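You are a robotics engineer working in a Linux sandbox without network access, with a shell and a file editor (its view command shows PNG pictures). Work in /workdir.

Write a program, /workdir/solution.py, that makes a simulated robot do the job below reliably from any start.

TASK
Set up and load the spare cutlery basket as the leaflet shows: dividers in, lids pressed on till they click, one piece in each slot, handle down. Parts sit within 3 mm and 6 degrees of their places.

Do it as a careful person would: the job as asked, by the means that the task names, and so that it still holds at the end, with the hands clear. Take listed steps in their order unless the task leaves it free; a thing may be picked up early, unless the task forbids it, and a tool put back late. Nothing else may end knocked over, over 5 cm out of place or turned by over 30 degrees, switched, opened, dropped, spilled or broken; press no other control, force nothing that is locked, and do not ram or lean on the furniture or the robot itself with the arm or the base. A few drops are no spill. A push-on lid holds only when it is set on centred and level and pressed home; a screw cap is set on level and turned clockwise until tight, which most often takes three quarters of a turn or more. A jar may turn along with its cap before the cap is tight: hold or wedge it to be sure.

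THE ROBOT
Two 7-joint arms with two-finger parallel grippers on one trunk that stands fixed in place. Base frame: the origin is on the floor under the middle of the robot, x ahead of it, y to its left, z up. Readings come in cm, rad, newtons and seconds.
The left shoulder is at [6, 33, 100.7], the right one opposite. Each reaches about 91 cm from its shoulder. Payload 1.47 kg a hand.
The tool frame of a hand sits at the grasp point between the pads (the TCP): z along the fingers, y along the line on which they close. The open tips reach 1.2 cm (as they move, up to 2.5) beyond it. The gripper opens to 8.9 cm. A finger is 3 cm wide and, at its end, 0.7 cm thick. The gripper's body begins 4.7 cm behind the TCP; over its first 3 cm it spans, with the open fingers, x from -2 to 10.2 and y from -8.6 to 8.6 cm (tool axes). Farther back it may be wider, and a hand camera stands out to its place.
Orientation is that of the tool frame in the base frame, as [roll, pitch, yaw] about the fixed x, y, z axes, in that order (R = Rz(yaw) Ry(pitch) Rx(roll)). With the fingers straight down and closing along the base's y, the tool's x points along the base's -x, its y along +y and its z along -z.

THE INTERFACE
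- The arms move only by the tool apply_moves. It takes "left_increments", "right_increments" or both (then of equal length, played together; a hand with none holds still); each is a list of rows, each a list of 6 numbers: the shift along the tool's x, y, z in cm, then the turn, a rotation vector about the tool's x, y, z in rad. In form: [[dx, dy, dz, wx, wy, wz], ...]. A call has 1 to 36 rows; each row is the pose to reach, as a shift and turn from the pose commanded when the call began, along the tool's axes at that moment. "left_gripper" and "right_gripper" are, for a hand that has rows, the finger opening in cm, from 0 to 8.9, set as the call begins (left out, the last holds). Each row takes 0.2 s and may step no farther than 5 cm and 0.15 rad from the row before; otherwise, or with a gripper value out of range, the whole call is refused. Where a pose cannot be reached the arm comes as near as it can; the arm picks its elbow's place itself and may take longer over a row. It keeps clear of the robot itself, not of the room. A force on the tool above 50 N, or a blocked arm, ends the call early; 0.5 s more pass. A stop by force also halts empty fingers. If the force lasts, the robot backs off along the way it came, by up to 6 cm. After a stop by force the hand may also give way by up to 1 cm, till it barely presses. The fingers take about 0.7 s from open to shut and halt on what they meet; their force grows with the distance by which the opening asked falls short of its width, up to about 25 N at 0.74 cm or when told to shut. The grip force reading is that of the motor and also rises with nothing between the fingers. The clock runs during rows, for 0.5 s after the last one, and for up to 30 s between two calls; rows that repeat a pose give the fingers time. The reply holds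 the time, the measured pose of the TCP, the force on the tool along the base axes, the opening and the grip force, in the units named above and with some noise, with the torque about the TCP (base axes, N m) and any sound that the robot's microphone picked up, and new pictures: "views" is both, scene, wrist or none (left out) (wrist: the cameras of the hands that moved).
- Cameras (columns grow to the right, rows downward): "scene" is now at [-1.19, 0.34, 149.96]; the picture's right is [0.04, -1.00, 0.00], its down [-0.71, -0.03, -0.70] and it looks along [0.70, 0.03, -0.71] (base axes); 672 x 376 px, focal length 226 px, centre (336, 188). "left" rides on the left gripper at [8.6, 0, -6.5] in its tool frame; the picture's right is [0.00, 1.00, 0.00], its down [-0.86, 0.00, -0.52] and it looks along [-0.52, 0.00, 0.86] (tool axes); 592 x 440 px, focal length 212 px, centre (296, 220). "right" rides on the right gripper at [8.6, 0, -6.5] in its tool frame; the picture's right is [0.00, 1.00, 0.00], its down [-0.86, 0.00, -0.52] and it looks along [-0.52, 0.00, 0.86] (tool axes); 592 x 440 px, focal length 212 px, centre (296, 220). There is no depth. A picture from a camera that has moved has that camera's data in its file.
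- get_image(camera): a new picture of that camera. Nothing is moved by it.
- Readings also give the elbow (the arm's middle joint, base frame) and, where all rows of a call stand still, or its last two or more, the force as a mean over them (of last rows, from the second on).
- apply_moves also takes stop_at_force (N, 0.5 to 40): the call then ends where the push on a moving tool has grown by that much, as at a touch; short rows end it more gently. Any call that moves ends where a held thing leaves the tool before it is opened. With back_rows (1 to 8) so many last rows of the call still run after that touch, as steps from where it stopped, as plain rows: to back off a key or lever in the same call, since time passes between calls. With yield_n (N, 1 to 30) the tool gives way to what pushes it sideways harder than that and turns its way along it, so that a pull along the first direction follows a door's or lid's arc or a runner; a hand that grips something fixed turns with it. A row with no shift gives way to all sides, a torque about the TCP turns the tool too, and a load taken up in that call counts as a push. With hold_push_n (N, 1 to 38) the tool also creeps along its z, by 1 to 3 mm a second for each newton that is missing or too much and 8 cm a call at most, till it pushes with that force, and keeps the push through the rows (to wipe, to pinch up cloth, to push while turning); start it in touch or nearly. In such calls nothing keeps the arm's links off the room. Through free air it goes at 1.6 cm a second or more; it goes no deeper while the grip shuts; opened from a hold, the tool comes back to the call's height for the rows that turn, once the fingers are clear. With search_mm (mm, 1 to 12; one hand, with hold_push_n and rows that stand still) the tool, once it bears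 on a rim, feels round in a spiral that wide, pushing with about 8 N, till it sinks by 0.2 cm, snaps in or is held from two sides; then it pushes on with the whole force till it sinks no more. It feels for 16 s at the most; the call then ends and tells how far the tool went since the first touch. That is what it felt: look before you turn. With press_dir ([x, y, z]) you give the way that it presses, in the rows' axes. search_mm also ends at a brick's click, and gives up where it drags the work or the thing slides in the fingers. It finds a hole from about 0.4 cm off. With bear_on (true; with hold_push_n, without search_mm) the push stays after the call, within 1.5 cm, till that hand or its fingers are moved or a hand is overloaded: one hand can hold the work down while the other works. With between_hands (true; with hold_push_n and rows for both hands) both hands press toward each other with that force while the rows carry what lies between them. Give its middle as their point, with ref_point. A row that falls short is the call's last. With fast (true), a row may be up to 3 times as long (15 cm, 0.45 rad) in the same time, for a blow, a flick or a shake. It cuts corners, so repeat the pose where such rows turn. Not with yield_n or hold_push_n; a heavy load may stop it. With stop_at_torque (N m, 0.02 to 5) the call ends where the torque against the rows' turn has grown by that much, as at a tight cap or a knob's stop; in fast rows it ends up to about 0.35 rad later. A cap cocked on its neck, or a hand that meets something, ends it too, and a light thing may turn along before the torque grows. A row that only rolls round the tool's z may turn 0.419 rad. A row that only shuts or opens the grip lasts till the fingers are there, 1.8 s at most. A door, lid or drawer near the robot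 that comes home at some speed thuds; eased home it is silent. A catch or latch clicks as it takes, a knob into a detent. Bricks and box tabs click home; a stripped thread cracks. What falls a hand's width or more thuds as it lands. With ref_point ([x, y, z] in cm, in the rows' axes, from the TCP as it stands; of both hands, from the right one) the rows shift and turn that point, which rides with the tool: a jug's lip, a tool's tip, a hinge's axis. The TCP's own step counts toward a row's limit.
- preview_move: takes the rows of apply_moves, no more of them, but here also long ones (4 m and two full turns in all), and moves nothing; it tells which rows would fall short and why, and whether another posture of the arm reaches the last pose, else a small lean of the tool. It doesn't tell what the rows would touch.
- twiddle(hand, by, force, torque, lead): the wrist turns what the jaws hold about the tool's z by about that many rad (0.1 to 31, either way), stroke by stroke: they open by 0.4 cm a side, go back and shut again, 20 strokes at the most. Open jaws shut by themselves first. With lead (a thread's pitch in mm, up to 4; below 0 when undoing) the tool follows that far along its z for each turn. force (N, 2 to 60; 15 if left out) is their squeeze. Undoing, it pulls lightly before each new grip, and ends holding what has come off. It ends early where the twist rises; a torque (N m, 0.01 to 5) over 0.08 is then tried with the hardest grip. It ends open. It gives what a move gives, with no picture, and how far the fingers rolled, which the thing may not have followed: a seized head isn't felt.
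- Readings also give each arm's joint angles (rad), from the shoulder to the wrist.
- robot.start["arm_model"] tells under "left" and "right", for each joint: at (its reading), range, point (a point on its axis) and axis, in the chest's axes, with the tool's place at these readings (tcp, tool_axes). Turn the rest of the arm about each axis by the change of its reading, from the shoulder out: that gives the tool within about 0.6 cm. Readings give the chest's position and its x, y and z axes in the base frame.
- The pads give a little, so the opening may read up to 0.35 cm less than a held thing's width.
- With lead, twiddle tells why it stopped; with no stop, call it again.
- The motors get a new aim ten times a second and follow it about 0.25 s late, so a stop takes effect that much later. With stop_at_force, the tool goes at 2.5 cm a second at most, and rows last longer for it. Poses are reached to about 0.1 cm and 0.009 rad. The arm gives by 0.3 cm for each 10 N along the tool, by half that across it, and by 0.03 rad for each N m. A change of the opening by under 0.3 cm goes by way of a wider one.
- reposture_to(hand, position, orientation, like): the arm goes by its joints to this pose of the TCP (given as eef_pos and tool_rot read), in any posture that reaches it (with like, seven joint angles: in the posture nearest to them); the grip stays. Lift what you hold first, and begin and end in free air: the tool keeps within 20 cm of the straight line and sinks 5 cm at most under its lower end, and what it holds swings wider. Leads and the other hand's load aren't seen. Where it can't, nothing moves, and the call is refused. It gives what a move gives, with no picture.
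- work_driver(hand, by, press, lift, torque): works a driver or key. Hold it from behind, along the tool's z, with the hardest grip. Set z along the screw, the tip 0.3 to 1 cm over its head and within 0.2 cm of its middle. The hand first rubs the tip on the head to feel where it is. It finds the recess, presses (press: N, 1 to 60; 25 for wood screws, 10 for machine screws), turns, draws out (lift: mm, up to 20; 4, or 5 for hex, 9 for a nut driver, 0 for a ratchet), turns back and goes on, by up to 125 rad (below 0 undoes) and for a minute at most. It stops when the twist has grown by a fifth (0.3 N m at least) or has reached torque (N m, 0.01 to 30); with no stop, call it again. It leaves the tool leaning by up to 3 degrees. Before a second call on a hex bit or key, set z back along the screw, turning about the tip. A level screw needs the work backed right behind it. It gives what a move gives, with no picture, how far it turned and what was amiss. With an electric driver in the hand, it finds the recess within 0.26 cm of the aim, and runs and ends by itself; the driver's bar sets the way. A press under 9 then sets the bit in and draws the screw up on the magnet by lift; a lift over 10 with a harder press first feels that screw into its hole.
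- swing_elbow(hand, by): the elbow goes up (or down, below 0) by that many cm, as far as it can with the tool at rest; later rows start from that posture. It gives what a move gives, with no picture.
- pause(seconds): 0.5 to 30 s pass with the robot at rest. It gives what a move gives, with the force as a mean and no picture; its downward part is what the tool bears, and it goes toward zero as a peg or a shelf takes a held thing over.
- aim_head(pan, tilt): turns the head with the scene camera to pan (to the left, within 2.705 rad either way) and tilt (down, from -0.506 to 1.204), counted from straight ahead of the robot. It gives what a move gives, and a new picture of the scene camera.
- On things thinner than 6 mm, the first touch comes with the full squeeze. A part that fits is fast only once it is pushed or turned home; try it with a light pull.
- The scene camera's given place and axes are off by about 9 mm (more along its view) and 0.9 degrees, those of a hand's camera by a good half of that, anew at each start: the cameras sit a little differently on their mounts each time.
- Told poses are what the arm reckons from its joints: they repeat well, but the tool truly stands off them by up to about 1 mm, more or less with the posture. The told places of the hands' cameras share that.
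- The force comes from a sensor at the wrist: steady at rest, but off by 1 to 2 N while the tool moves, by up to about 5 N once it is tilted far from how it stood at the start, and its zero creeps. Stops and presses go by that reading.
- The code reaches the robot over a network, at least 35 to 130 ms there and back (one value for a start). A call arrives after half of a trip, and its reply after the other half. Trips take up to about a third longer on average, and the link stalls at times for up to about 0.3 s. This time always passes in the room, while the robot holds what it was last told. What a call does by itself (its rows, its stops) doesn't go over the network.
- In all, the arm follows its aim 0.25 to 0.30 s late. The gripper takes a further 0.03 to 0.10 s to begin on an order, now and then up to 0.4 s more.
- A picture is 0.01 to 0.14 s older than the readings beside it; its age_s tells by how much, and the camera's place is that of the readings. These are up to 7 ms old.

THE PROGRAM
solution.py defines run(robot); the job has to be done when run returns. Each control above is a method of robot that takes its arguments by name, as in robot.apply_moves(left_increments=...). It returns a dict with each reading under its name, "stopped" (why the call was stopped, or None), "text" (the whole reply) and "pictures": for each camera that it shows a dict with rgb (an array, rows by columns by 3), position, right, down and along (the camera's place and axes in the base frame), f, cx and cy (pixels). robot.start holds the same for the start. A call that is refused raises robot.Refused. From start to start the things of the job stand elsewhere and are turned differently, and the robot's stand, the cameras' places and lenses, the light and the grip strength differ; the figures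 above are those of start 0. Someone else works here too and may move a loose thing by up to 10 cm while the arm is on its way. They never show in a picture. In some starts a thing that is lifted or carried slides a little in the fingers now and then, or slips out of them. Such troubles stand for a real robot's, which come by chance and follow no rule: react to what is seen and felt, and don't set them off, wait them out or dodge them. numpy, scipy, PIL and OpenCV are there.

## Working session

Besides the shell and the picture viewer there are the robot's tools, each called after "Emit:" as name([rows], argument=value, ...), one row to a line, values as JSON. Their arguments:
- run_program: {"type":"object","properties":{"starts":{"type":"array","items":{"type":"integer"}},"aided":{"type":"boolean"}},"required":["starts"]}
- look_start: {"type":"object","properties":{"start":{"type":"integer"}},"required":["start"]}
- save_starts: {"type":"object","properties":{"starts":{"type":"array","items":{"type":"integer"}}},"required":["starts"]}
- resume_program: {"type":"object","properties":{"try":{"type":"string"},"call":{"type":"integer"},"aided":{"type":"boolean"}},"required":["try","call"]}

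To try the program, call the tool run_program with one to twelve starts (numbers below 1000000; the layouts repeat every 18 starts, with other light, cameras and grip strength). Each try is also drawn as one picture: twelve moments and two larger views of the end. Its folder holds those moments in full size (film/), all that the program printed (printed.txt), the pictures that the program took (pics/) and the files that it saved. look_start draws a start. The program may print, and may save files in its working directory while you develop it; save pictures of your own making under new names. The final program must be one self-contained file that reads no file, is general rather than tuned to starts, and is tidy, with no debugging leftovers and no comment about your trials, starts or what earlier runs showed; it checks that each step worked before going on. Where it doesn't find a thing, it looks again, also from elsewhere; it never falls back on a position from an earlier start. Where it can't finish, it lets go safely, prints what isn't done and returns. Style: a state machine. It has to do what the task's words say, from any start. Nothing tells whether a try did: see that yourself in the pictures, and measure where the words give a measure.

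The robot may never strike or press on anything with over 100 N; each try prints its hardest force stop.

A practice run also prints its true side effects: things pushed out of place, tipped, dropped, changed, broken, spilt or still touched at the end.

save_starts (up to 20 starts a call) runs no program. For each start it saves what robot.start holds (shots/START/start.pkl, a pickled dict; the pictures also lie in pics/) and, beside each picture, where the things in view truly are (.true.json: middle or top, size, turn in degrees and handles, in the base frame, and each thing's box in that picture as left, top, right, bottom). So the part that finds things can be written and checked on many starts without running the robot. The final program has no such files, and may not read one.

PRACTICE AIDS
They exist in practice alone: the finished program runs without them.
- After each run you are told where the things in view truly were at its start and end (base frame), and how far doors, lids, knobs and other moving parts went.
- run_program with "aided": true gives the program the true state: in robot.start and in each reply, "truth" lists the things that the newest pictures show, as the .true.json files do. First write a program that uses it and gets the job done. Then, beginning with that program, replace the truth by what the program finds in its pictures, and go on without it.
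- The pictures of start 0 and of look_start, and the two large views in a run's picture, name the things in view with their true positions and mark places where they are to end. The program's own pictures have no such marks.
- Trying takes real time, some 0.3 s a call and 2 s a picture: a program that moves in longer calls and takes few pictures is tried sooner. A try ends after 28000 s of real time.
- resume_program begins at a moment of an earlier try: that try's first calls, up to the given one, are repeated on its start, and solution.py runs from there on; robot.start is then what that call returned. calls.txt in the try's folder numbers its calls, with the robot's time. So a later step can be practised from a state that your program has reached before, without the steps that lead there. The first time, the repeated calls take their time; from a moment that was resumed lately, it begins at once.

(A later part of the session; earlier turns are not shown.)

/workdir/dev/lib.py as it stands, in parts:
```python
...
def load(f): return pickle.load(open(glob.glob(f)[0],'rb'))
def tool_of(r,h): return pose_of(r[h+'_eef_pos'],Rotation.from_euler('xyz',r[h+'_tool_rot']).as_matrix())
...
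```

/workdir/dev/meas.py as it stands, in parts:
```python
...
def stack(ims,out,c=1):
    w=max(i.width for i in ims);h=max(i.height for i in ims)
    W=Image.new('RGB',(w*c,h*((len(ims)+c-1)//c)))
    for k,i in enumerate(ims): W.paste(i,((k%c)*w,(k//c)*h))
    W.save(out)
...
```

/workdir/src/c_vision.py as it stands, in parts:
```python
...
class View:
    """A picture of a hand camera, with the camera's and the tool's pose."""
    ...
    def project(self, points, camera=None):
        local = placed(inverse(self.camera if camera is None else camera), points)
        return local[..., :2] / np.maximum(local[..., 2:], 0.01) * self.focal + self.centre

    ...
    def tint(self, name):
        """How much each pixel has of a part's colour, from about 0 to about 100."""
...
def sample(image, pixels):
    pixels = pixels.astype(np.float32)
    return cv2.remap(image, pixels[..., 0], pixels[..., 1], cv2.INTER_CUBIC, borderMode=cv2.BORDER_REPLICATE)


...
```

```bash
cd /workdir && cat dev/lib.py dev/t3.py && cat dev/base0.py && cat solution.py && ls runs/* | head -120
```

```text
import sys,glob,pickle,os,json,time
sys.path.insert(0,'/workdir/dev')
for f in sorted(glob.glob('/workdir/src/*.py')): exec(compile(open(f).read(),f,'exec'))
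from PIL import Image, ImageDraw
from meas import stack
np.set_printoptions(suppress=True,linewidth=200,precision=3)
def load(f): return pickle.load(open(glob.glob(f)[0],'rb'))
def tool_of(r,h): return pose_of(r[h+'_eef_pos'],Rotation.from_euler('xyz',r[h+'_tool_rot']).as_matrix())
def old_view(f,corr=np.eye(4)):
    d=load(f); h=d['cam']; return View(d,pose_of(*d[h+'_pose']),d[h+'_w'],corr)
def show(p): return np.round(np.r_[p[:3,3],Rotation.from_matrix(p[:3,:3]).as_euler('xyz',degrees=True)],2)
def draw(view,items,scale=1,crop=None,label='',screens=()):
    im=Image.fromarray(view.rgb.astype(np.uint8)).resize((592*scale,440*scale),Image.BICUBIC); dr=ImageDraw.Draw(im)
    for pose,shape in items:
        e=shape.edges(placed(inverse(pose),view.camera[:3,3])); uv=(view.project(placed(pose,e.points))+.5)*scale
        for u,v in uv: dr.rectangle([u-.5,v-.5,u+.5,v+.5],fill=(255,0,255))
        P,px,n,_=match_edges(view,view.camera,pose,shape,screens,1.3)
        for u,v in (px+.5)*scale: dr.rectangle([u-.5,v-.5,u+.5,v+.5],fill=(0,255,0))
    if crop: im=im.crop(tuple(c*scale for c in crop))
    ImageDraw.Draw(im).text((3,3),label,fill=(255,255,0)); return im
from lib import *
BASKET=Shape(lambda e:RIM_EDGES,TABS,'grey')
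for i in range(18):
    s=load(f'/workdir/shots/{i}/start.pkl')
    for h in ('left','right'):
        v=View(s['pictures'][h],tool_of(s,h),8.88,np.eye(4)); T=json.load(open(f'/workdir/shots/{i}/pics/000_{h}.true.json'))
        T=T if isinstance(T,list) else T['things']
        t0=time.time()
        lids=scan(v,(55,0),(25,65),MAT_Z+PLATE,lid_pattern,range(0,180,6)); t1=time.time()
        o=[]
        for sc,p in lids[:6]:
            f=refine(v,p,LID,(1,1,.6,3,3,6),reach=4); o.append((round(float(sc),2),round(float(f.share),2),np.round(f.pose[:2,3]).astype(int).tolist()))
        b=scan(v,(68,0),(28,40),MAT_Z+RIM,basket_pattern,range(-20,21,4))
        print(i,h[0],'lids',o,'basket',[(round(float(sc),2),p[:2,3].round().tolist()) for sc,p in b[:2]],[ (len(H),sum(abs(heading(p))<20 for p in H)) for H in [find_handles(v,k,76.2) for k in PIECES]],round(t1-t0,1),round(time.time()-t1,1))
import numpy as np, time, pickle
from scipy.spatial.transform import Rotation as Rot
from PIL import Image

DOWN = np.array([[-1.,0,0],[0,1,0],[0,0,-1]])
FLIP = np.array([[1.,0,0],[0,-1,0],[0,0,-1]])
def rx(a): return Rot.from_euler('x',a,degrees=True).as_matrix()
def ry(a): return Rot.from_euler('y',a,degrees=True).as_matrix()
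def rz(a): return Rot.from_euler('z',a,degrees=True).as_matrix()
def rod(a,t):
    K=np.array([[0,-a[2],a[1]],[a[2],0,-a[0]],[-a[1],a[0],0]])
    return np.eye(3)+np.sin(t)*K+(1-np.cos(t))*K@K
class Kin:
    def __init__(s,start,h):
        m=start['arm_model'][h]; o=np.array(start['chest position']); s.h=h
        s.q0=np.array(m['at']); s.P=np.array(m['point'])+o; s.A=np.array(m['axis']); s.A/=np.linalg.norm(s.A,axis=1)[:,None]
        s.tcp=np.array(m['tcp'])+o; s.R0=np.array(m['tool_axes']).T; s.rng=np.array(m['range'])
    def fk(s,q):
        R=np.eye(3); t=np.zeros(3); P=[];A=[]
        for i in range(7):
            P.append(R@s.P[i]+t); A.append(R@s.A[i])
            r=rod(s.A[i],q[i]-s.q0[i]); t=t+R@(s.P[i]-r@s.P[i]); R=R@r
        return R@s.tcp+t,R@s.R0,np.array(P),np.array(A)
    def ik(s,p,R,q,it=100):
        q=np.array(q,float)
        for k in range(it):
            pp,RR,P,A=s.fk(q)
            e=np.r_[p-pp,20*Rot.from_matrix(R@RR.T).as_rotvec()]
            if np.linalg.norm(e)<0.02: break
            J=np.r_[np.cross(A,pp-P).T,20*A.T]
            dq=J.T@np.linalg.solve(J@J.T+1.0*np.eye(6),e)
            q=np.clip(q+dq*min(1,0.3/np.abs(dq).max()),s.rng[:,0]+.02,s.rng[:,1]-.02)
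        return q,np.linalg.norm(e)
    def natural(s,p,R):
        b=None
        for q7 in (-2.3,-0.8,0.8,2.3):
            for q6 in (1.2,0.2):
                q,e=s.ik(np.array(p,float),R,[0,.3,0,1.6,0,q6,q7])
                c=e*100+abs(q[2])+.5*abs(q[4])+.3*abs(q[6])
                if b is None or c<b[0]: b=(c,q,e)
        return b[1],b[2]

class Rig:
    def __init__(s, robot):
        s.r=robot; s.last=robot.start
        s.cmd={h:s.pose(h) for h in ('left','right')}
        st=robot.start if 'arm_model' in robot.start else pickle.load(open('/workdir/shots/6/start.pkl','rb')); s.kin={h:Kin(st,h) for h in ('left','right')}
    def pose(s,h):
        return np.array(s.last[h+'_eef_pos'],float), Rot.from_euler('xyz',s.last[h+'_tool_rot']).as_matrix()
    def extra(s):
        return [l for l in s.last['text'].split('\n') if not l.startswith(('left_','right_','chest','head','time','right joints','left joints'))]
    def rows(s,h,p,R,step=3.0,turn=0.12,n=None):
        p0,R0=s.cmd[h]
        d=R0.T@(np.array(p,float)-p0); w=Rot.from_matrix(R0.T@R).as_rotvec()
        if n is None: n=max(1,int(np.ceil(max(np.linalg.norm(d)/step,np.linalg.norm(w)/turn))))
        return [list(d*k/n)+list(w*k/n) for k in range(1,n+1)]
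    def report(s,h,p,R,tag='->'):
        pp,RR=s.pose(h)
        print(h[0],tag,np.round(p,2),'err',np.round(pp-p,2),np.round(np.degrees(Rot.from_matrix(RR@R.T).as_rotvec()),1),'F',s.last[h+'_wrist_force'],'w',s.last[h+'_gripper_width'],'q',np.round(s.last[h+'_joint angles'],1).tolist(),'t',s.last['time'],*s.extra())
    def rep(s,h,p,R):
        p=np.array(p,float)
        q,e=s.kin[h].natural(p,R)
        try:
            s.last=s.r.reposture_to(hand=h,position=list(p),orientation=list(Rot.from_matrix(R).as_euler('xyz')),like=list(q))
            s.cmd[h]=(p,R)
        except s.r.Refused as ex:
            print('REFUSED',ex,q,e)
        s.report(h,p,R,'rep')
    def go(s,h,p,R=None,grip=None,step=3.0,turn=0.12,hold=0,views=None,**kw):
        if R is None: R=s.cmd[h][1]
        p=np.array(p,float)
        rows=s.rows(h,p,R,step,turn)
        while len(rows)+hold>36:
            k=min(30,len(rows)-1)
            p0,R0=s.cmd[h]; r=np.array(rows[k-1])
            s.go(h,p0+R0@r[:3],R0@Rot.from_rotvec(r[3:]).as_matrix(),grip,step*1.001,turn*1.001,**kw)
            if s.bad: return s.last
            rows=s.rows(h,p,R,step,turn)
        rows+= [rows[-1]]*hold
        a={h+'_increments':rows}
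        if grip is not None: a[h+'_gripper']=grip
        if views: a['views']=views
        s.last=s.r.apply_moves(**a,**kw)
        s.bad=bool(s.last['stopped']) or 'out of reach' in s.last['text']
        s.cmd[h]=s.pose(h) if s.bad or 'hold_push_n' in kw else (p,R)
        s.report(h,p,R)
        return s.last
    def cam_at(s,h,c,R,**kw):
        return s.go(h,np.array(c)-R@np.array([8.6,0,-6.5]),R,**kw)
    def pic(s,cam):
        r=s.r.get_image(camera=cam)
        return r['pictures'][cam]
    def shot(s,cam,tag):
        p=s.pic(cam); s.n=getattr(s,'n',0)+1
        d=dict(p); d['tag']=tag; d['cam']=cam
        for h in ('left','right'): d[h+'_pose']=s.pose(h); d[h+'_w']=s.last[h+'_gripper_width']
        pickle.dump(d,open(f's{s.n:03d}_{tag}.pkl','wb'))
        return p
import numpy as np, time, pickle
from scipy.spatial.transform import Rotation as Rot
from PIL import Image

DOWN = np.array([[-1.,0,0],[0,1,0],[0,0,-1]])
FLIP = np.array([[1.,0,0],[0,-1,0],[0,0,-1]])
def rx(a): return Rot.from_euler('x',a,degrees=True).as_matrix()
def ry(a): return Rot.from_euler('y',a,degrees=True).as_matrix()
def rz(a): return Rot.from_euler('z',a,degrees=True).as_matrix()
def rod(a,t):
    K=np.array([[0,-a[2],a[1]],[a[2],0,-a[0]],[-a[1],a[0],0]])
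    return np.eye(3)+np.sin(t)*K+(1-np.cos(t))*K@K
class Kin:
    def __init__(s,start,h):
        m=start['arm_model'][h]; o=np.array(start['chest position']); s.h=h
        s.q0=np.array(m['at']); s.P=np.array(m['point'])+o; s.A=np.array(m['axis']); s.A/=np.linalg.norm(s.A,axis=1)[:,None]
        s.tcp=np.array(m['tcp'])+o; s.R0=np.array(m['tool_axes']).T; s.rng=np.array(m['range'])
    def fk(s,q):
        R=np.eye(3); t=np.zeros(3); P=[];A=[]
        for i in range(7):
            P.append(R@s.P[i]+t); A.append(R@s.A[i])
            r=rod(s.A[i],q[i]-s.q0[i]); t=t+R@(s.P[i]-r@s.P[i]); R=R@r
        return R@s.tcp+t,R@s.R0,np.array(P),np.array(A)
    def ik(s,p,R,q,it=100):
        q=np.array(q,float)
        for k in range(it):
            pp,RR,P,A=s.fk(q)
            e=np.r_[p-pp,20*Rot.from_matrix(R@RR.T).as_rotvec()]
            if np.linalg.norm(e)<0.02: break
            J=np.r_[np.cross(A,pp-P).T,20*A.T]
            dq=J.T@np.linalg.solve(J@J.T+1.0*np.eye(6),e)
            q=np.clip(q+dq*min(1,0.3/np.abs(dq).max()),s.rng[:,0]+.02,s.rng[:,1]-.02)
        return q,np.linalg.norm(e)
    def natural(s,p,R):
        b=None
        for q7 in (-2.3,-0.8,0.8,2.3):
            for q6 in (1.2,0.2):
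                q,e=s.ik(np.array(p,float),R,[0,.3,0,1.6,0,q6,q7])
                c=e*100+abs(q[2])+.5*abs(q[4])+.3*abs(q[6])
                if b is None or c<b[0]: b=(c,q,e)
        return b[1],b[2]

class Rig:
    def __init__(s, robot):
        s.r=robot; s.last=robot.start
        s.cmd={h:s.pose(h) for h in ('left','right')}
        st=robot.start if 'arm_model' in robot.start else pickle.load(open('/workdir/shots/6/start.pkl','rb')); s.kin={h:Kin(st,h) for h in ('left','right')}
    def pose(s,h):
        return np.array(s.last[h+'_eef_pos'],float), Rot.from_euler('xyz',s.last[h+'_tool_rot']).as_matrix()
    def extra(s):
        return [l for l in s.last['text'].split('\n') if not l.startswith(('left_','right_','chest','head','time','right joints','left joints'))]
    def rows(s,h,p,R,step=3.0,turn=0.12,n=None):
        p0,R0=s.cmd[h]
        d=R0.T@(np.array(p,float)-p0); w=Rot.from_matrix(R0.T@R).as_rotvec()
        if n is None: n=max(1,int(np.ceil(max(np.linalg.norm(d)/step,np.linalg.norm(w)/turn))))
        return [list(d*k/n)+list(w*k/n) for k in range(1,n+1)]
    def report(s,h,p,R,tag='->'):
        pp,RR=s.pose(h)
        print(h[0],tag,np.round(p,2),'err',np.round(pp-p,2),np.round(np.degrees(Rot.from_matrix(RR@R.T).as_rotvec()),1),'F',s.last[h+'_wrist_force'],'w',s.last[h+'_gripper_width'],'q',np.round(s.last[h+'_joint angles'],1).tolist(),'t',s.last['time'],*s.extra())
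    def rep(s,h,p,R):
        p=np.array(p,float)
        q,e=s.kin[h].natural(p,R)
        try:
            s.last=s.r.reposture_to(hand=h,position=list(p),orientation=list(Rot.from_matrix(R).as_euler('xyz')),like=list(q))
            s.cmd[h]=(p,R)
        except s.r.Refused as ex:
            print('REFUSED',ex,q,e)
        s.report(h,p,R,'rep')
    def go(s,h,p,R=None,grip=None,step=3.0,turn=0.12,hold=0,views=None,**kw):
        if R is None: R=s.cmd[h][1]
        p=np.array(p,float)
        rows=s.rows(h,p,R,step,turn)
        while len(rows)+hold>36:
            k=min(30,len(rows)-1)
            p0,R0=s.cmd[h]; r=np.array(rows[k-1])
            s.go(h,p0+R0@r[:3],R0@Rot.from_rotvec(r[3:]).as_matrix(),grip,step*1.001,turn*1.001,**kw)
            if s.bad: return s.last
            rows=s.rows(h,p,R,step,turn)
        rows+= [rows[-1]]*hold
        a={h+'_increments':rows}
        if grip is not None: a[h+'_gripper']=grip
        if views: a['views']=views
        s.last=s.r.apply_moves(**a,**kw)
        s.bad=bool(s.last['stopped']) or 'out of reach' in s.last['text']
        s.cmd[h]=s.pose(h) if s.bad or 'hold_push_n' in kw else (p,R)
        s.report(h,p,R)
        return s.last
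    def cam_at(s,h,c,R,**kw):
        return s.go(h,np.array(c)-R@np.array([8.6,0,-6.5]),R,**kw)
    def pic(s,cam):
        r=s.r.get_image(camera=cam)
        return r['pictures'][cam]
    def shot(s,cam,tag):
        p=s.pic(cam); s.n=getattr(s,'n',0)+1
        d=dict(p); d['tag']=tag; d['cam']=cam
        for h in ('left','right'): d[h+'_pose']=s.pose(h); d[h+'_w']=s.last[h+'_gripper_width']
        pickle.dump(d,open(f's{s.n:03d}_{tag}.pkl','wb'))
        return p
def tr(g,name,cam='scene'):
    r=g.r.get_image(camera=cam)
    for t in r['truth']:
        if name in t['name'] and t['centre'][2]>76.5: print('   T',t['name'],t['centre'],t['yaw'],t['tilt'],t['foot_top_z'])
def O(psi,b): return rz(psi)@ry(-b)@DOWN
def tip(p,R): return np.array(p,float)-2.45*R[:,2]
def run(robot):
    g=Rig(robot)
    X,Y=43.0,-5.5
    BX,BY=59.2,-7.45
    g.go('left',[45,30,105],DOWN)
    b=20
    T=ry(-b)@FLIP
    for h,c,yaw,by in (('right',(39.7,-20.4),-43,-3),('left',(40.5,12.5),86,3)):
        R=rz(yaw)@T
        off=np.array([-5.97-0.5,0,1.0+1.5*np.sin(np.radians(b))])-2.45*T[:,2]
        p=np.array([c[0],c[1],74.8])+rz(yaw)@off
        g.rep(h,p+[0,0,12],R)
        g.go(h,p+[0,0,3],R,grip=4.5)
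        g.go(h,p,R,hold=1,stop_at_force=5)
        g.go(h,p,R,grip=0,hold=3)
        g.go(h,p+[0,0,13],R,step=2)
        q=np.array([BX,BY+by,82.7])+off
        g.go(h,q+[0,0,2],T,hold=1)
        g.go(h,q+[0,0,1],T,hold=1)
        g.go(h,q-[0,0,.3],T,step=.06,stop_at_force=6); g.shot(h,'lidon')
        g.go(h,g.cmd[h][0],grip=4.2,hold=2)
        g.go(h,g.cmd[h][0]+[0,0,4]); g.shot(h,'lidfree')
        for dx in ((-3.5,4) if h=='right' else (0,)):
            q=np.array([BX+1.4+dx,BY+by,83.5+1.5*np.sin(np.radians(b))])-2.45*T[:,2]
            g.go(h,q+[0,0,3],T,grip=2.6,hold=2)
            g.go(h,q+[0,0,.6],T)
            g.go(h,q-[0,0,1.5],T,step=.1,stop_at_force=22)
            g.go(h,q+[0,0,3],T)
        g.go(h,q+[0,0,6],T); g.shot(h,'lidhome')
        g.go(h,[45,30 if h=='left' else -35,102],T)
    I,H='right','left'
    for k,(y,hh,w) in enumerate(((Y-18.3,13.6,3.4),(Y-31.6,12.7,4.0))):
        R=O(180,-30)
        p=tip([X+5.5+5.2,y,75.9],R)
        g.rep(I,p+[-2,0,12],R); g.shot(I,'cutpre')
        g.go(I,p+[0,0,3],grip=2.8); g.go(I,p,hold=1); g.go(I,p,grip=0,hold=3)
        g.go(I,p+[0,0,3],step=1); g.go(I,p+[-10,0,5])
        R=O(90,-30)
        p=tip([X,Y+2,75.9],R)
        g.go(I,p+[0,0,5],R); g.go(I,p+[0,0,-1],step=.3,stop_at_force=3)
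        g.go(I,g.cmd[I][0],grip=2.6,hold=2); g.go(I,p+[0,0,8]); g.shot(I,'laid')
        g.go(I,[X,Y-25,100],O(179,0)); g.go(I,[X,Y-25,100],O(-90,-45))
        R=O(-90,0)
        p=tip([X,Y+2+5.2-4,74.95],R)
        g.rep(H,p+[0,0,12],R); g.shot(H,'laid')
        g.go(H,p+[0,0,3],grip=2.8); g.go(H,p,hold=1,stop_at_force=5); g.go(H,p,grip=0,hold=3); g.go(H,p+[0,0,8],step=2)
        R=O(-90,-45)
        p=tip([X,Y+2+5.2-hh,75.25+8],R)+1.0*R[:,2]
        g.go(I,p-5*R[:,2],R,grip=w,hold=1); g.shot(I,'offer'); g.shot('scene','offer')
        g.go(I,p,hold=1); g.go(I,p,grip=0,hold=3); g.shot(I,'both')
        g.go(H,g.cmd[H][0],grip=3,hold=2); g.go(H,g.cmd[H][0]+[0,4,6]); g.go(H,[X,Y+28,95]); g.shot(I,'held')
        R=O(0,45)
        g.go(I,p+[0,0,8]);
        q=tip([BX+3.25*(1-k),BY-3,75.2+hh],R)+1.0*R[:,2]
        g.go(I,q+[-8,0,12],R); g.go(I,q+[0,0,9.3],hold=2); g.shot(I,'hover'); tr(g,'')
        g.go(I,q+[0,0,7.5],step=.1,stop_at_force=3); g.shot(I,'enter')
        if g.bad: g.go(I,g.cmd[I][0],hold=8,hold_push_n=8,search_mm=4,press_dir=list(R.T@[0,0,-1]))
        g.go(I,g.cmd[I][0]*[1,1,0]+[0,0,q[2]-.3],step=.4,stop_at_force=4); g.shot(I,'in')
        g.go(I,g.cmd[I][0],grip=w,hold=2); g.go(I,g.cmd[I][0]-6*R[:,2],step=2); g.shot(I,'out'); tr(g,'')
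        g.go(I,[45,-25,105],O(-60,0))
runs/002_start1:
pics

runs/003_start2:
calls.txt
film
film.png
pics
printed.txt
solution.py

runs/004_start6:
calls.txt
film
film.png
pics
printed.txt
s001_b.pkl
s002_b.pkl
s003_b.pkl
s004_b.pkl
s005_b.pkl
s006_b.pkl
s007_b.pkl
s008_top.pkl
s009_top.pkl
s010_top.pkl
s011_top.pkl
s012_top.pkl
s013_div.pkl
s014_lid.pkl
s015_lid.pkl
s016_cut.pkl
s017_cut.pkl
s018_cut.pkl
s019_cut.pkl
s020_divside.pkl
s021_divside.pkl
s022_lidside.pkl
s023_grip.pkl
s024_grip.pkl
s025_grip.pkl
s026_grip.pkl
solution.py

runs/005_start6:
calls.txt
film
film.png
pics
printed.txt
s001_b.pkl
s002_b.pkl
s003_b.pkl
s004_b.pkl
s005_b.pkl
s006_b.pkl
s007_b.pkl
s008_top.pkl
s009_top.pkl
s010_top.pkl
s011_top.pkl
s012_top.pkl
s013_div.pkl
s014_lid.pkl
s015_lid.pkl
s016_cut.pkl
s017_cut.pkl
s018_divside.pkl
s019_divside.pkl
s020_grip.pkl
s021_grip.pkl
s022_grip.pkl
s023_grip.pkl
s024_grip.pkl
s025_grip.pkl
s026_grip.pkl
s027_cut.pkl
s028_cut.pkl
s029_lid.pkl
s030_lidside.pkl
s031_lidside.pkl
solution.py

runs/006_start6:
calls.txt
film
film.png
pics
printed.txt
s001_dgrip.pkl
s002_dover.pkl
s003_dover.pkl
s004_din.pkl
s005_din.pkl
s006_dover.pkl
s007_dover.pkl
s008_din.pkl
s009_din.pkl
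s010_dover.pkl
s011_dover.pkl
s012_din.pkl
s013_din.pkl
s014_coffee.pkl
s015_cake.pkl
s016_soup.pkl
s017_dinner.pkl
solution.py

runs/007_start6:
calls.txt
film
film.png
pics
printed.txt
s001_lidpre.pkl
s002_lidgrip.pkl
s003_lidover.pkl
s004_lidon.pkl
s005_lidfree.pkl
```

View /workdir/start0/pics/000_scene.png

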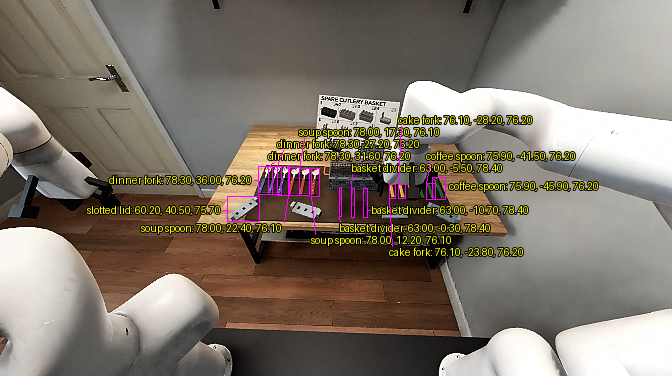

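```bash
cd /workdir && ls runs/008_start6/*.pkl runs/007_start6/*.pkl && cat dev/pm.py dev/meas.py && cat runs/006_start6/solution.py | sed -n '85,140p'
```

```text
runs/007_start6/s001_lidpre.pkl
runs/007_start6/s002_lidgrip.pkl
runs/007_start6/s003_lidover.pkl
runs/007_start6/s004_lidon.pkl
runs/007_start6/s005_lidfree.pkl
runs/007_start6/s006_lidhome.pkl
runs/007_start6/s007_lidpre.pkl
runs/007_start6/s008_lidgrip.pkl
runs/007_start6/s009_lidover.pkl
runs/007_start6/s010_lidon.pkl
runs/007_start6/s011_lidfree.pkl
runs/007_start6/s012_lidhome.pkl
runs/007_start6/s013_lidpre.pkl
runs/007_start6/s014_lidgrip.pkl
runs/007_start6/s015_lidover.pkl
runs/007_start6/s016_lidon.pkl
runs/007_start6/s017_lidfree.pkl
runs/007_start6/s018_lidhome.pkl
runs/008_start6/s001_lidon.pkl
runs/008_start6/s002_lidfree.pkl
runs/008_start6/s003_lidhome.pkl
runs/008_start6/s004_lidon.pkl
runs/008_start6/s005_lidfree.pkl
runs/008_start6/s006_lidhome.pkl
runs/008_start6/s007_cutpre.pkl
runs/008_start6/s008_laid.pkl
runs/008_start6/s009_laid.pkl
runs/008_start6/s010_offer.pkl
runs/008_start6/s011_offer.pkl
runs/008_start6/s012_both.pkl
runs/008_start6/s013_held.pkl
runs/008_start6/s014_hover.pkl
runs/008_start6/s015_enter.pkl
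runs/008_start6/s016_in.pkl
runs/008_start6/s017_out.pkl
runs/008_start6/s018_cutpre.pkl
runs/008_start6/s019_laid.pkl
runs/008_start6/s020_laid.pkl
runs/008_start6/s021_offer.pkl
runs/008_start6/s022_offer.pkl
runs/008_start6/s023_both.pkl
runs/008_start6/s024_held.pkl
runs/008_start6/s025_hover.pkl
runs/008_start6/s026_enter.pkl
runs/008_start6/s027_in.pkl
runs/008_start6/s028_out.pkl
import sys,pickle,numpy as np
from PIL import Image, ImageDraw
import argparse
ap=argparse.ArgumentParser(); ap.add_argument('files',nargs='+'); ap.add_argument('-o',default='/workdir/tmp/a.png'); ap.add_argument('-c',type=int,default=3); ap.add_argument('-s',type=float,default=1); ap.add_argument('-g',type=float,default=1); ap.add_argument('--crop')
a=ap.parse_args()
ims=[]
for f in a.files:
    d=pickle.load(open(f,'rb')); rgb=np.asarray(d['rgb'])
    if a.g!=1: rgb=(255*(rgb/255.)**a.g).astype(np.uint8)
    im=Image.fromarray(rgb)
    if a.crop: im=im.crop(tuple(map(int,a.crop.split(','))))
    im=im.resize((int(im.width*a.s),int(im.height*a.s)),Image.BICUBIC)
    ImageDraw.Draw(im).text((3,3),f.split('/')[-1],fill=(255,255,0)); ims.append(im)
w=max(i.width for i in ims);h=max(i.height for i in ims); c=min(a.c,len(ims))
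W=Image.new('RGB',(w*c,h*((len(ims)+c-1)//c)))
for k,i in enumerate(ims): W.paste(i,((k%c)*w,(k//c)*h))
W.save(a.o)
import sys; sys.path.insert(0,'/workdir/dev')
from ba import *
from PIL import Image, ImageDraw
def grid(img,box,res,every=1.0,label=''):
    im=Image.fromarray(img); dr=ImageDraw.Draw(im)
    for x in np.arange(np.ceil(box[0]/every)*every,box[1],every):
        r=(box[1]-x)/res; dr.line([(0,r),(12,r)],fill=(0,255,0)); dr.text((14,r-5),f'{x:g}',fill=(0,255,0))
    for y in np.arange(np.ceil(box[2]/every)*every,box[3],every):
        c=(box[3]-y)/res; dr.line([(c,0),(c,12)],fill=(0,255,0)); dr.text((c-8,14),f'{y:g}',fill=(0,255,0))
    for x in np.arange(np.ceil(box[0]/every)*every,box[1],every):
        for y in np.arange(np.ceil(box[2]/every)*every,box[3],every):
            r=(box[1]-x)/res;c=(box[3]-y)/res; dr.ellipse([c-1,r-1,c+1,r+1],fill=(0,255,0))
    dr.text((40,30),label,fill=(255,255,0))
    return im
def stack(ims,out,c=1):
    w=max(i.width for i in ims);h=max(i.height for i in ims)
    W=Image.new('RGB',(w*c,h*((len(ims)+c-1)//c)))
    for k,i in enumerate(ims): W.paste(i,((k%c)*w,(k//c)*h))
    W.save(out)
def sweep(D,X,box,zs,res=0.04):
    out=[]
    for z in zs:
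        G=[]
        for d,x in zip(D,X):
            g=ortho(d,x,z,box,res)[0].astype(np.float32).mean(2); g=cv2.GaussianBlur(g,(0,0),1)-cv2.GaussianBlur(g,(0,0),6); G.append((g-g.mean())/g.std())
        out.append(np.mean([(a*b).mean() for a,b in itertools.combinations(G,2)]))
    out=np.array(out); return round(zs[out.argmax()],2),round(out.max(),2)
        s.cmd[h]=s.pose(h) if s.bad or 'hold_push_n' in kw else (p,R)
        s.report(h,p,R)
        return s.last
    def cam_at(s,h,c,R,**kw):
        return s.go(h,np.array(c)-R@np.array([8.6,0,-6.5]),R,**kw)
    def pic(s,cam):
        r=s.r.get_image(camera=cam)
        return r['pictures'][cam]
    def shot(s,cam,tag):
        p=s.pic(cam); s.n=getattr(s,'n',0)+1
        d=dict(p); d['tag']=tag; d['cam']=cam
        for h in ('left','right'): d[h+'_pose']=s.pose(h); d[h+'_w']=s.last[h+'_gripper_width']
        pickle.dump(d,open(f's{s.n:03d}_{tag}.pkl','wb'))
        return p
def tr(g,name):
    r=g.r.get_image(camera='scene')
    for t in r['truth']:
        if name in t['name']: print('   T',t['name'],t['centre'],t['yaw'],t['tilt'],t['foot_top_z'])
def run(robot):
    g=Rig(robot)
    X,Y=43.0,-5.5
    BX,BY=59.2,-7.4
    g.go('left',[35,45,110],DOWN)
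    h='right'
    g.rep(h,[50,-15,102],DOWN)
    g.rep('left',[52,16,98],rz(-80)@ry(-25)@DOWN)
    for k,(dy,gy) in enumerate(((-5.2,-5.9),(0,0),(5.2,5.9))):
        g.go(h,[X,Y+dy,88],DOWN,grip=2.5)
        g.go(h,[X,Y+dy,82.6],hold=1)
        g.go(h,[X,Y+dy,82.6],grip=0,hold=2); print('grip',g.last['right_gripper_force'])
        if k==0: g.shot(h,'dgrip')
        g.go(h,[X,Y+dy,93],step=2)
        ox=(0,0.15,-0.15)[k]
        g.go(h,[BX+ox,BY+gy,91],hold=1)
        g.shot(h,'dover'); g.shot('left','dover')
        g.go(h,[BX+ox,BY+gy,89.5],stop_at_force=4,step=.3)
        if g.bad:
            g.go(h,g.cmd[h][0],hold=8,hold_push_n=8,search_mm=4)
        g.go(h,[g.cmd[h][0][0],g.cmd[h][0][1],82.3],stop_at_force=8,step=.5)
        g.shot('left','din')
        g.go(h,g.cmd[h][0],grip=2.0,hold=2)
        g.go(h,g.cmd[h][0]+[0,0,10])
        g.shot(h,'din')
        tr(g,'div')
    # lid at (39.7,-20.4) yaw -133
    g.go(h,[45,-20,95],DOWN)
    g.go('left',[45,30,105],DOWN)
    g.go(h,[X+15,-37.1,90],DOWN,grip=4.0)
    for nm,p,w in (('coffee',[X+5.5+12.7,-41.5],3.8),('cake',[X+5.5+13.4,-28.2],3.2)):
        g.go(h,p+[86],DOWN,grip=w)
        g.go(h,p+[77.55],hold=1,step=2)
        g.go(h,p+[77.55],grip=0,hold=3); print('grip',g.last['right_gripper_force'])
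        g.go(h,p+[84],step=1,hold=3); g.shot(h,nm); tr(g,nm)
        g.go(h,p+[77.6],step=1,hold=1,stop_at_force=5)
        g.go(h,g.cmd[h][0],grip=w,hold=2)
        g.go(h,p+[88])
```

```bash
cd /workdir && python3 dev/pm.py runs/005_start6/s008_top.pkl runs/005_start6/s010_top.pkl runs/007_start6/s003_lidover.pkl runs/008_start6/s007_cutpre.pkl runs/008_start6/s010_offer.pkl runs/008_start6/s013_held.pkl runs/008_start6/s014_hover.pkl runs/008_start6/s009_laid.pkl runs/006_start6/s002_dover.pkl -c 3 -o tmp/a.png
```

```text
(no output)
```

View /workdir/tmp/a.png

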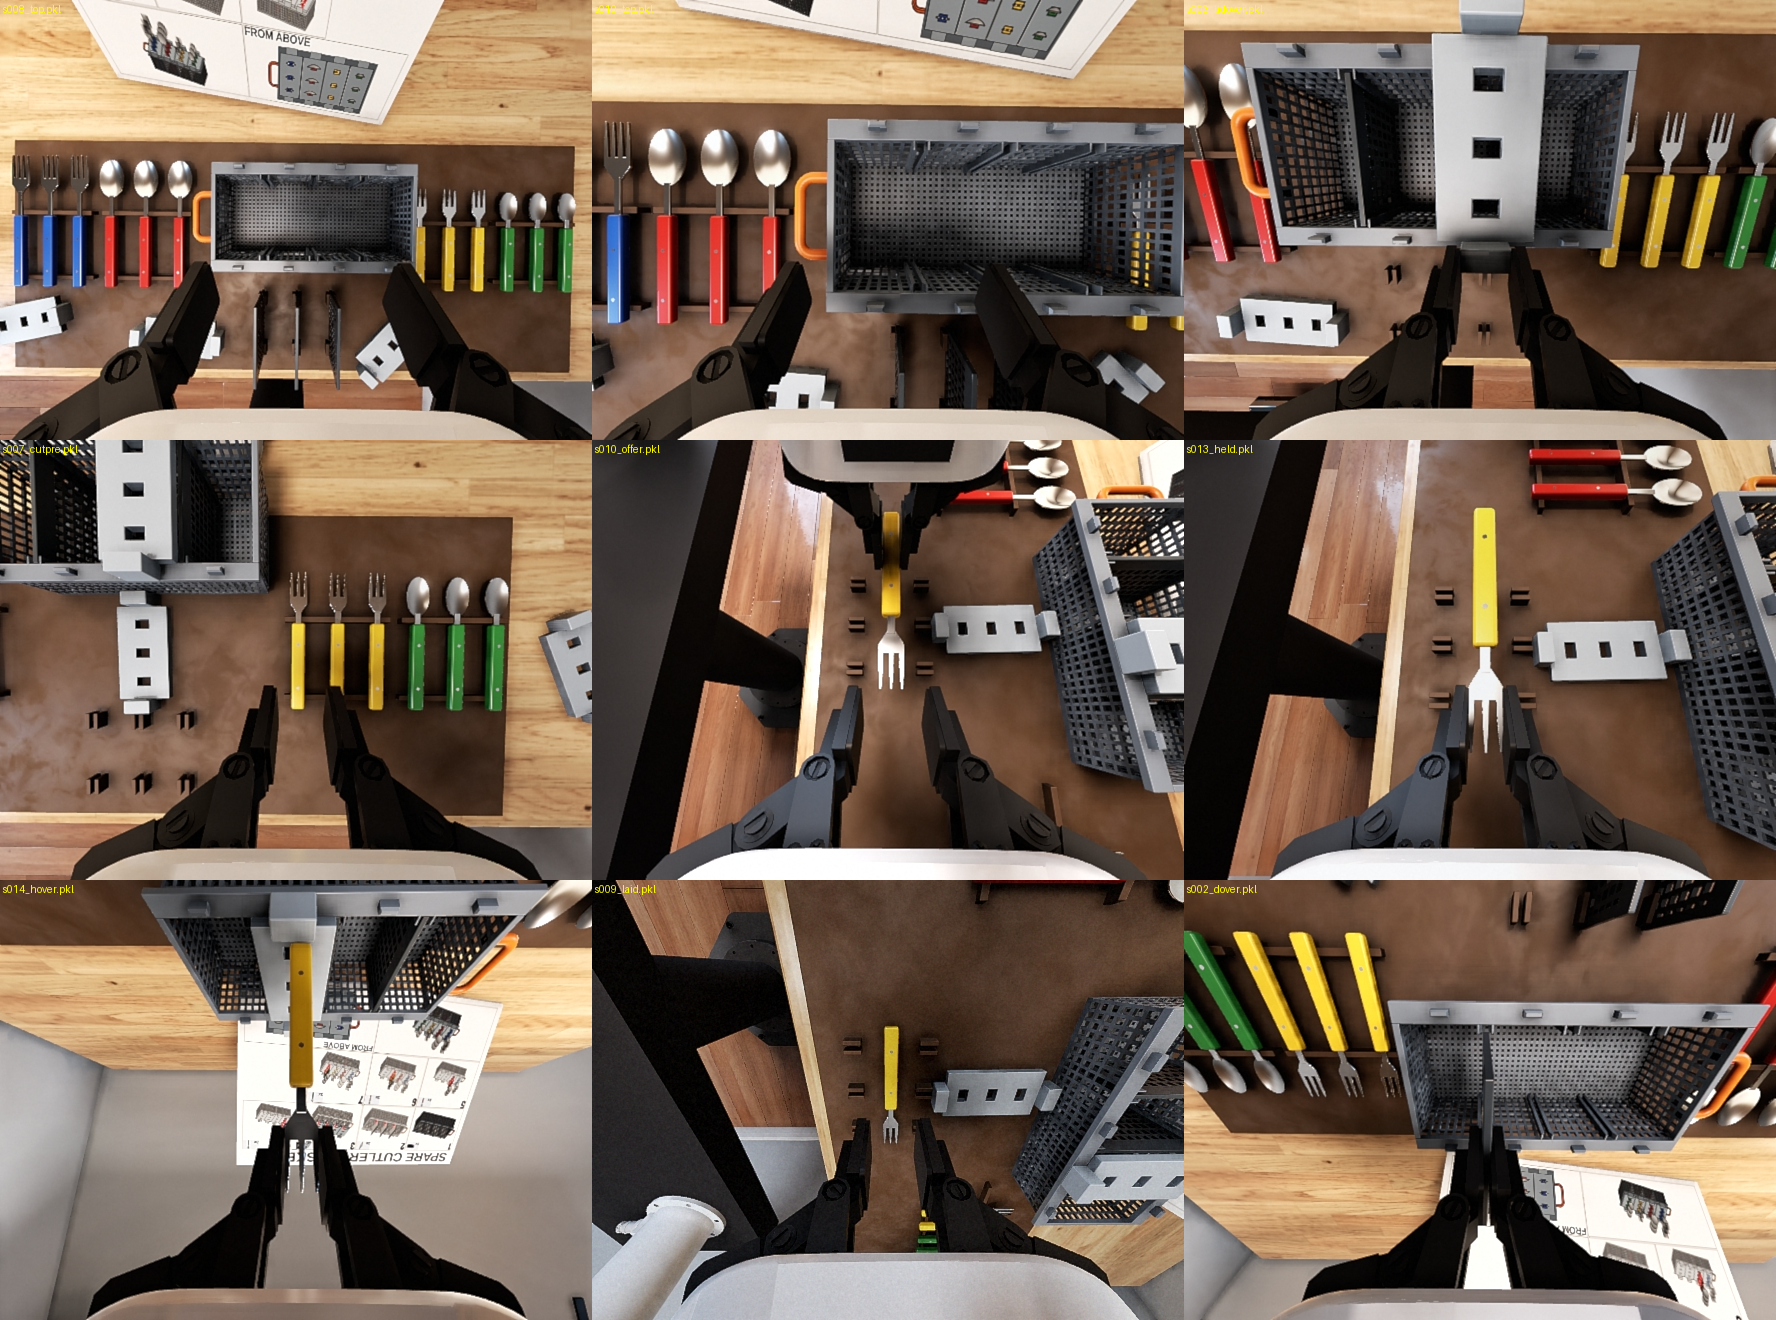

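```bash
cd /workdir && cat > dev/t4.py <<'E'
from lib import *
ims=[]
for i in range(0,18,2):
    s=load(f'/workdir/shots/{i}/start.pkl'); h='left'
    v=View(s['pictures'][h],tool_of(s,h),8.88,np.eye(4))
    t=v.tint('red'); 
    im=v.rgb.copy(); im[t>45]=(255,0,255)
    ims.append(Image.fromarray(im.astype(np.uint8)))
    T=json.load(open(f'/workdir/shots/{i}/pics/000_{h}.true.json')); T=T if isinstance(T,list) else T['things']
    for t in T:
        if t['name']=='soup spoon':
            p=np.array(t['centre'])+[-4,0,.5]; px=v.project(p[None]); c=sample(v.rgb,px[None])[0,0]; r,g,b=c
            print(i,c.round(),np.degrees(np.arctan2(3**.5*(g-b),2*r-g-b)).round(),((c.max()-c.min())/(c.max()+10)).round(2))
stack(ims,'tmp/a.png',3)
E
python3 dev/t4.py
```

```text
0 [221.  69.  56.] 4.0 0.71
0 [216.  61.  48.] 4.0 0.74
0 [218.  63.  51.] 4.0 0.73
2 [190.  56.  45.] 4.0 0.72
2 [187.  55.  40.] 5.0 0.75
2 [199.  59.  45.] 5.0 0.74
4 [60. 45. 37.] 20.0 0.33
4 [42. 31. 24.] 20.0 0.35
4 [79. 61. 49.] 23.0 0.34
6 [184.  45.  34.] 4.0 0.77
6 [185.  41.  32.] 3.0 0.79
6 [191.  42.  33.] 3.0 0.79
8 [220.  63.  47.] 5.0 0.75
8 [230.  63.  47.] 5.0 0.76
8 [227.  52.  35.] 5.0 0.81
10 [141.  63.  51.] 7.0 0.59
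10 [154.  67.  52.] 8.0 0.62
10 [138.  62.  47.] 9.0 0.62
12 [234. 100.  86.] 5.0 0.6
12 [233. 101.  88.] 5.0 0.6
12 [241. 103.  89.] 5.0 0.61
14 [205.  85.  70.] 6.0 0.63
14 [202.  87.  71.] 6.0 0.62
14 [202.  87.  71.] 7.0 0.62
16 [231.  76.  61.] 5.0 0.7
16 [236.  82.  65.] 5.0 0.69
16 [240.  90.  74.] 5.0 0.67
```

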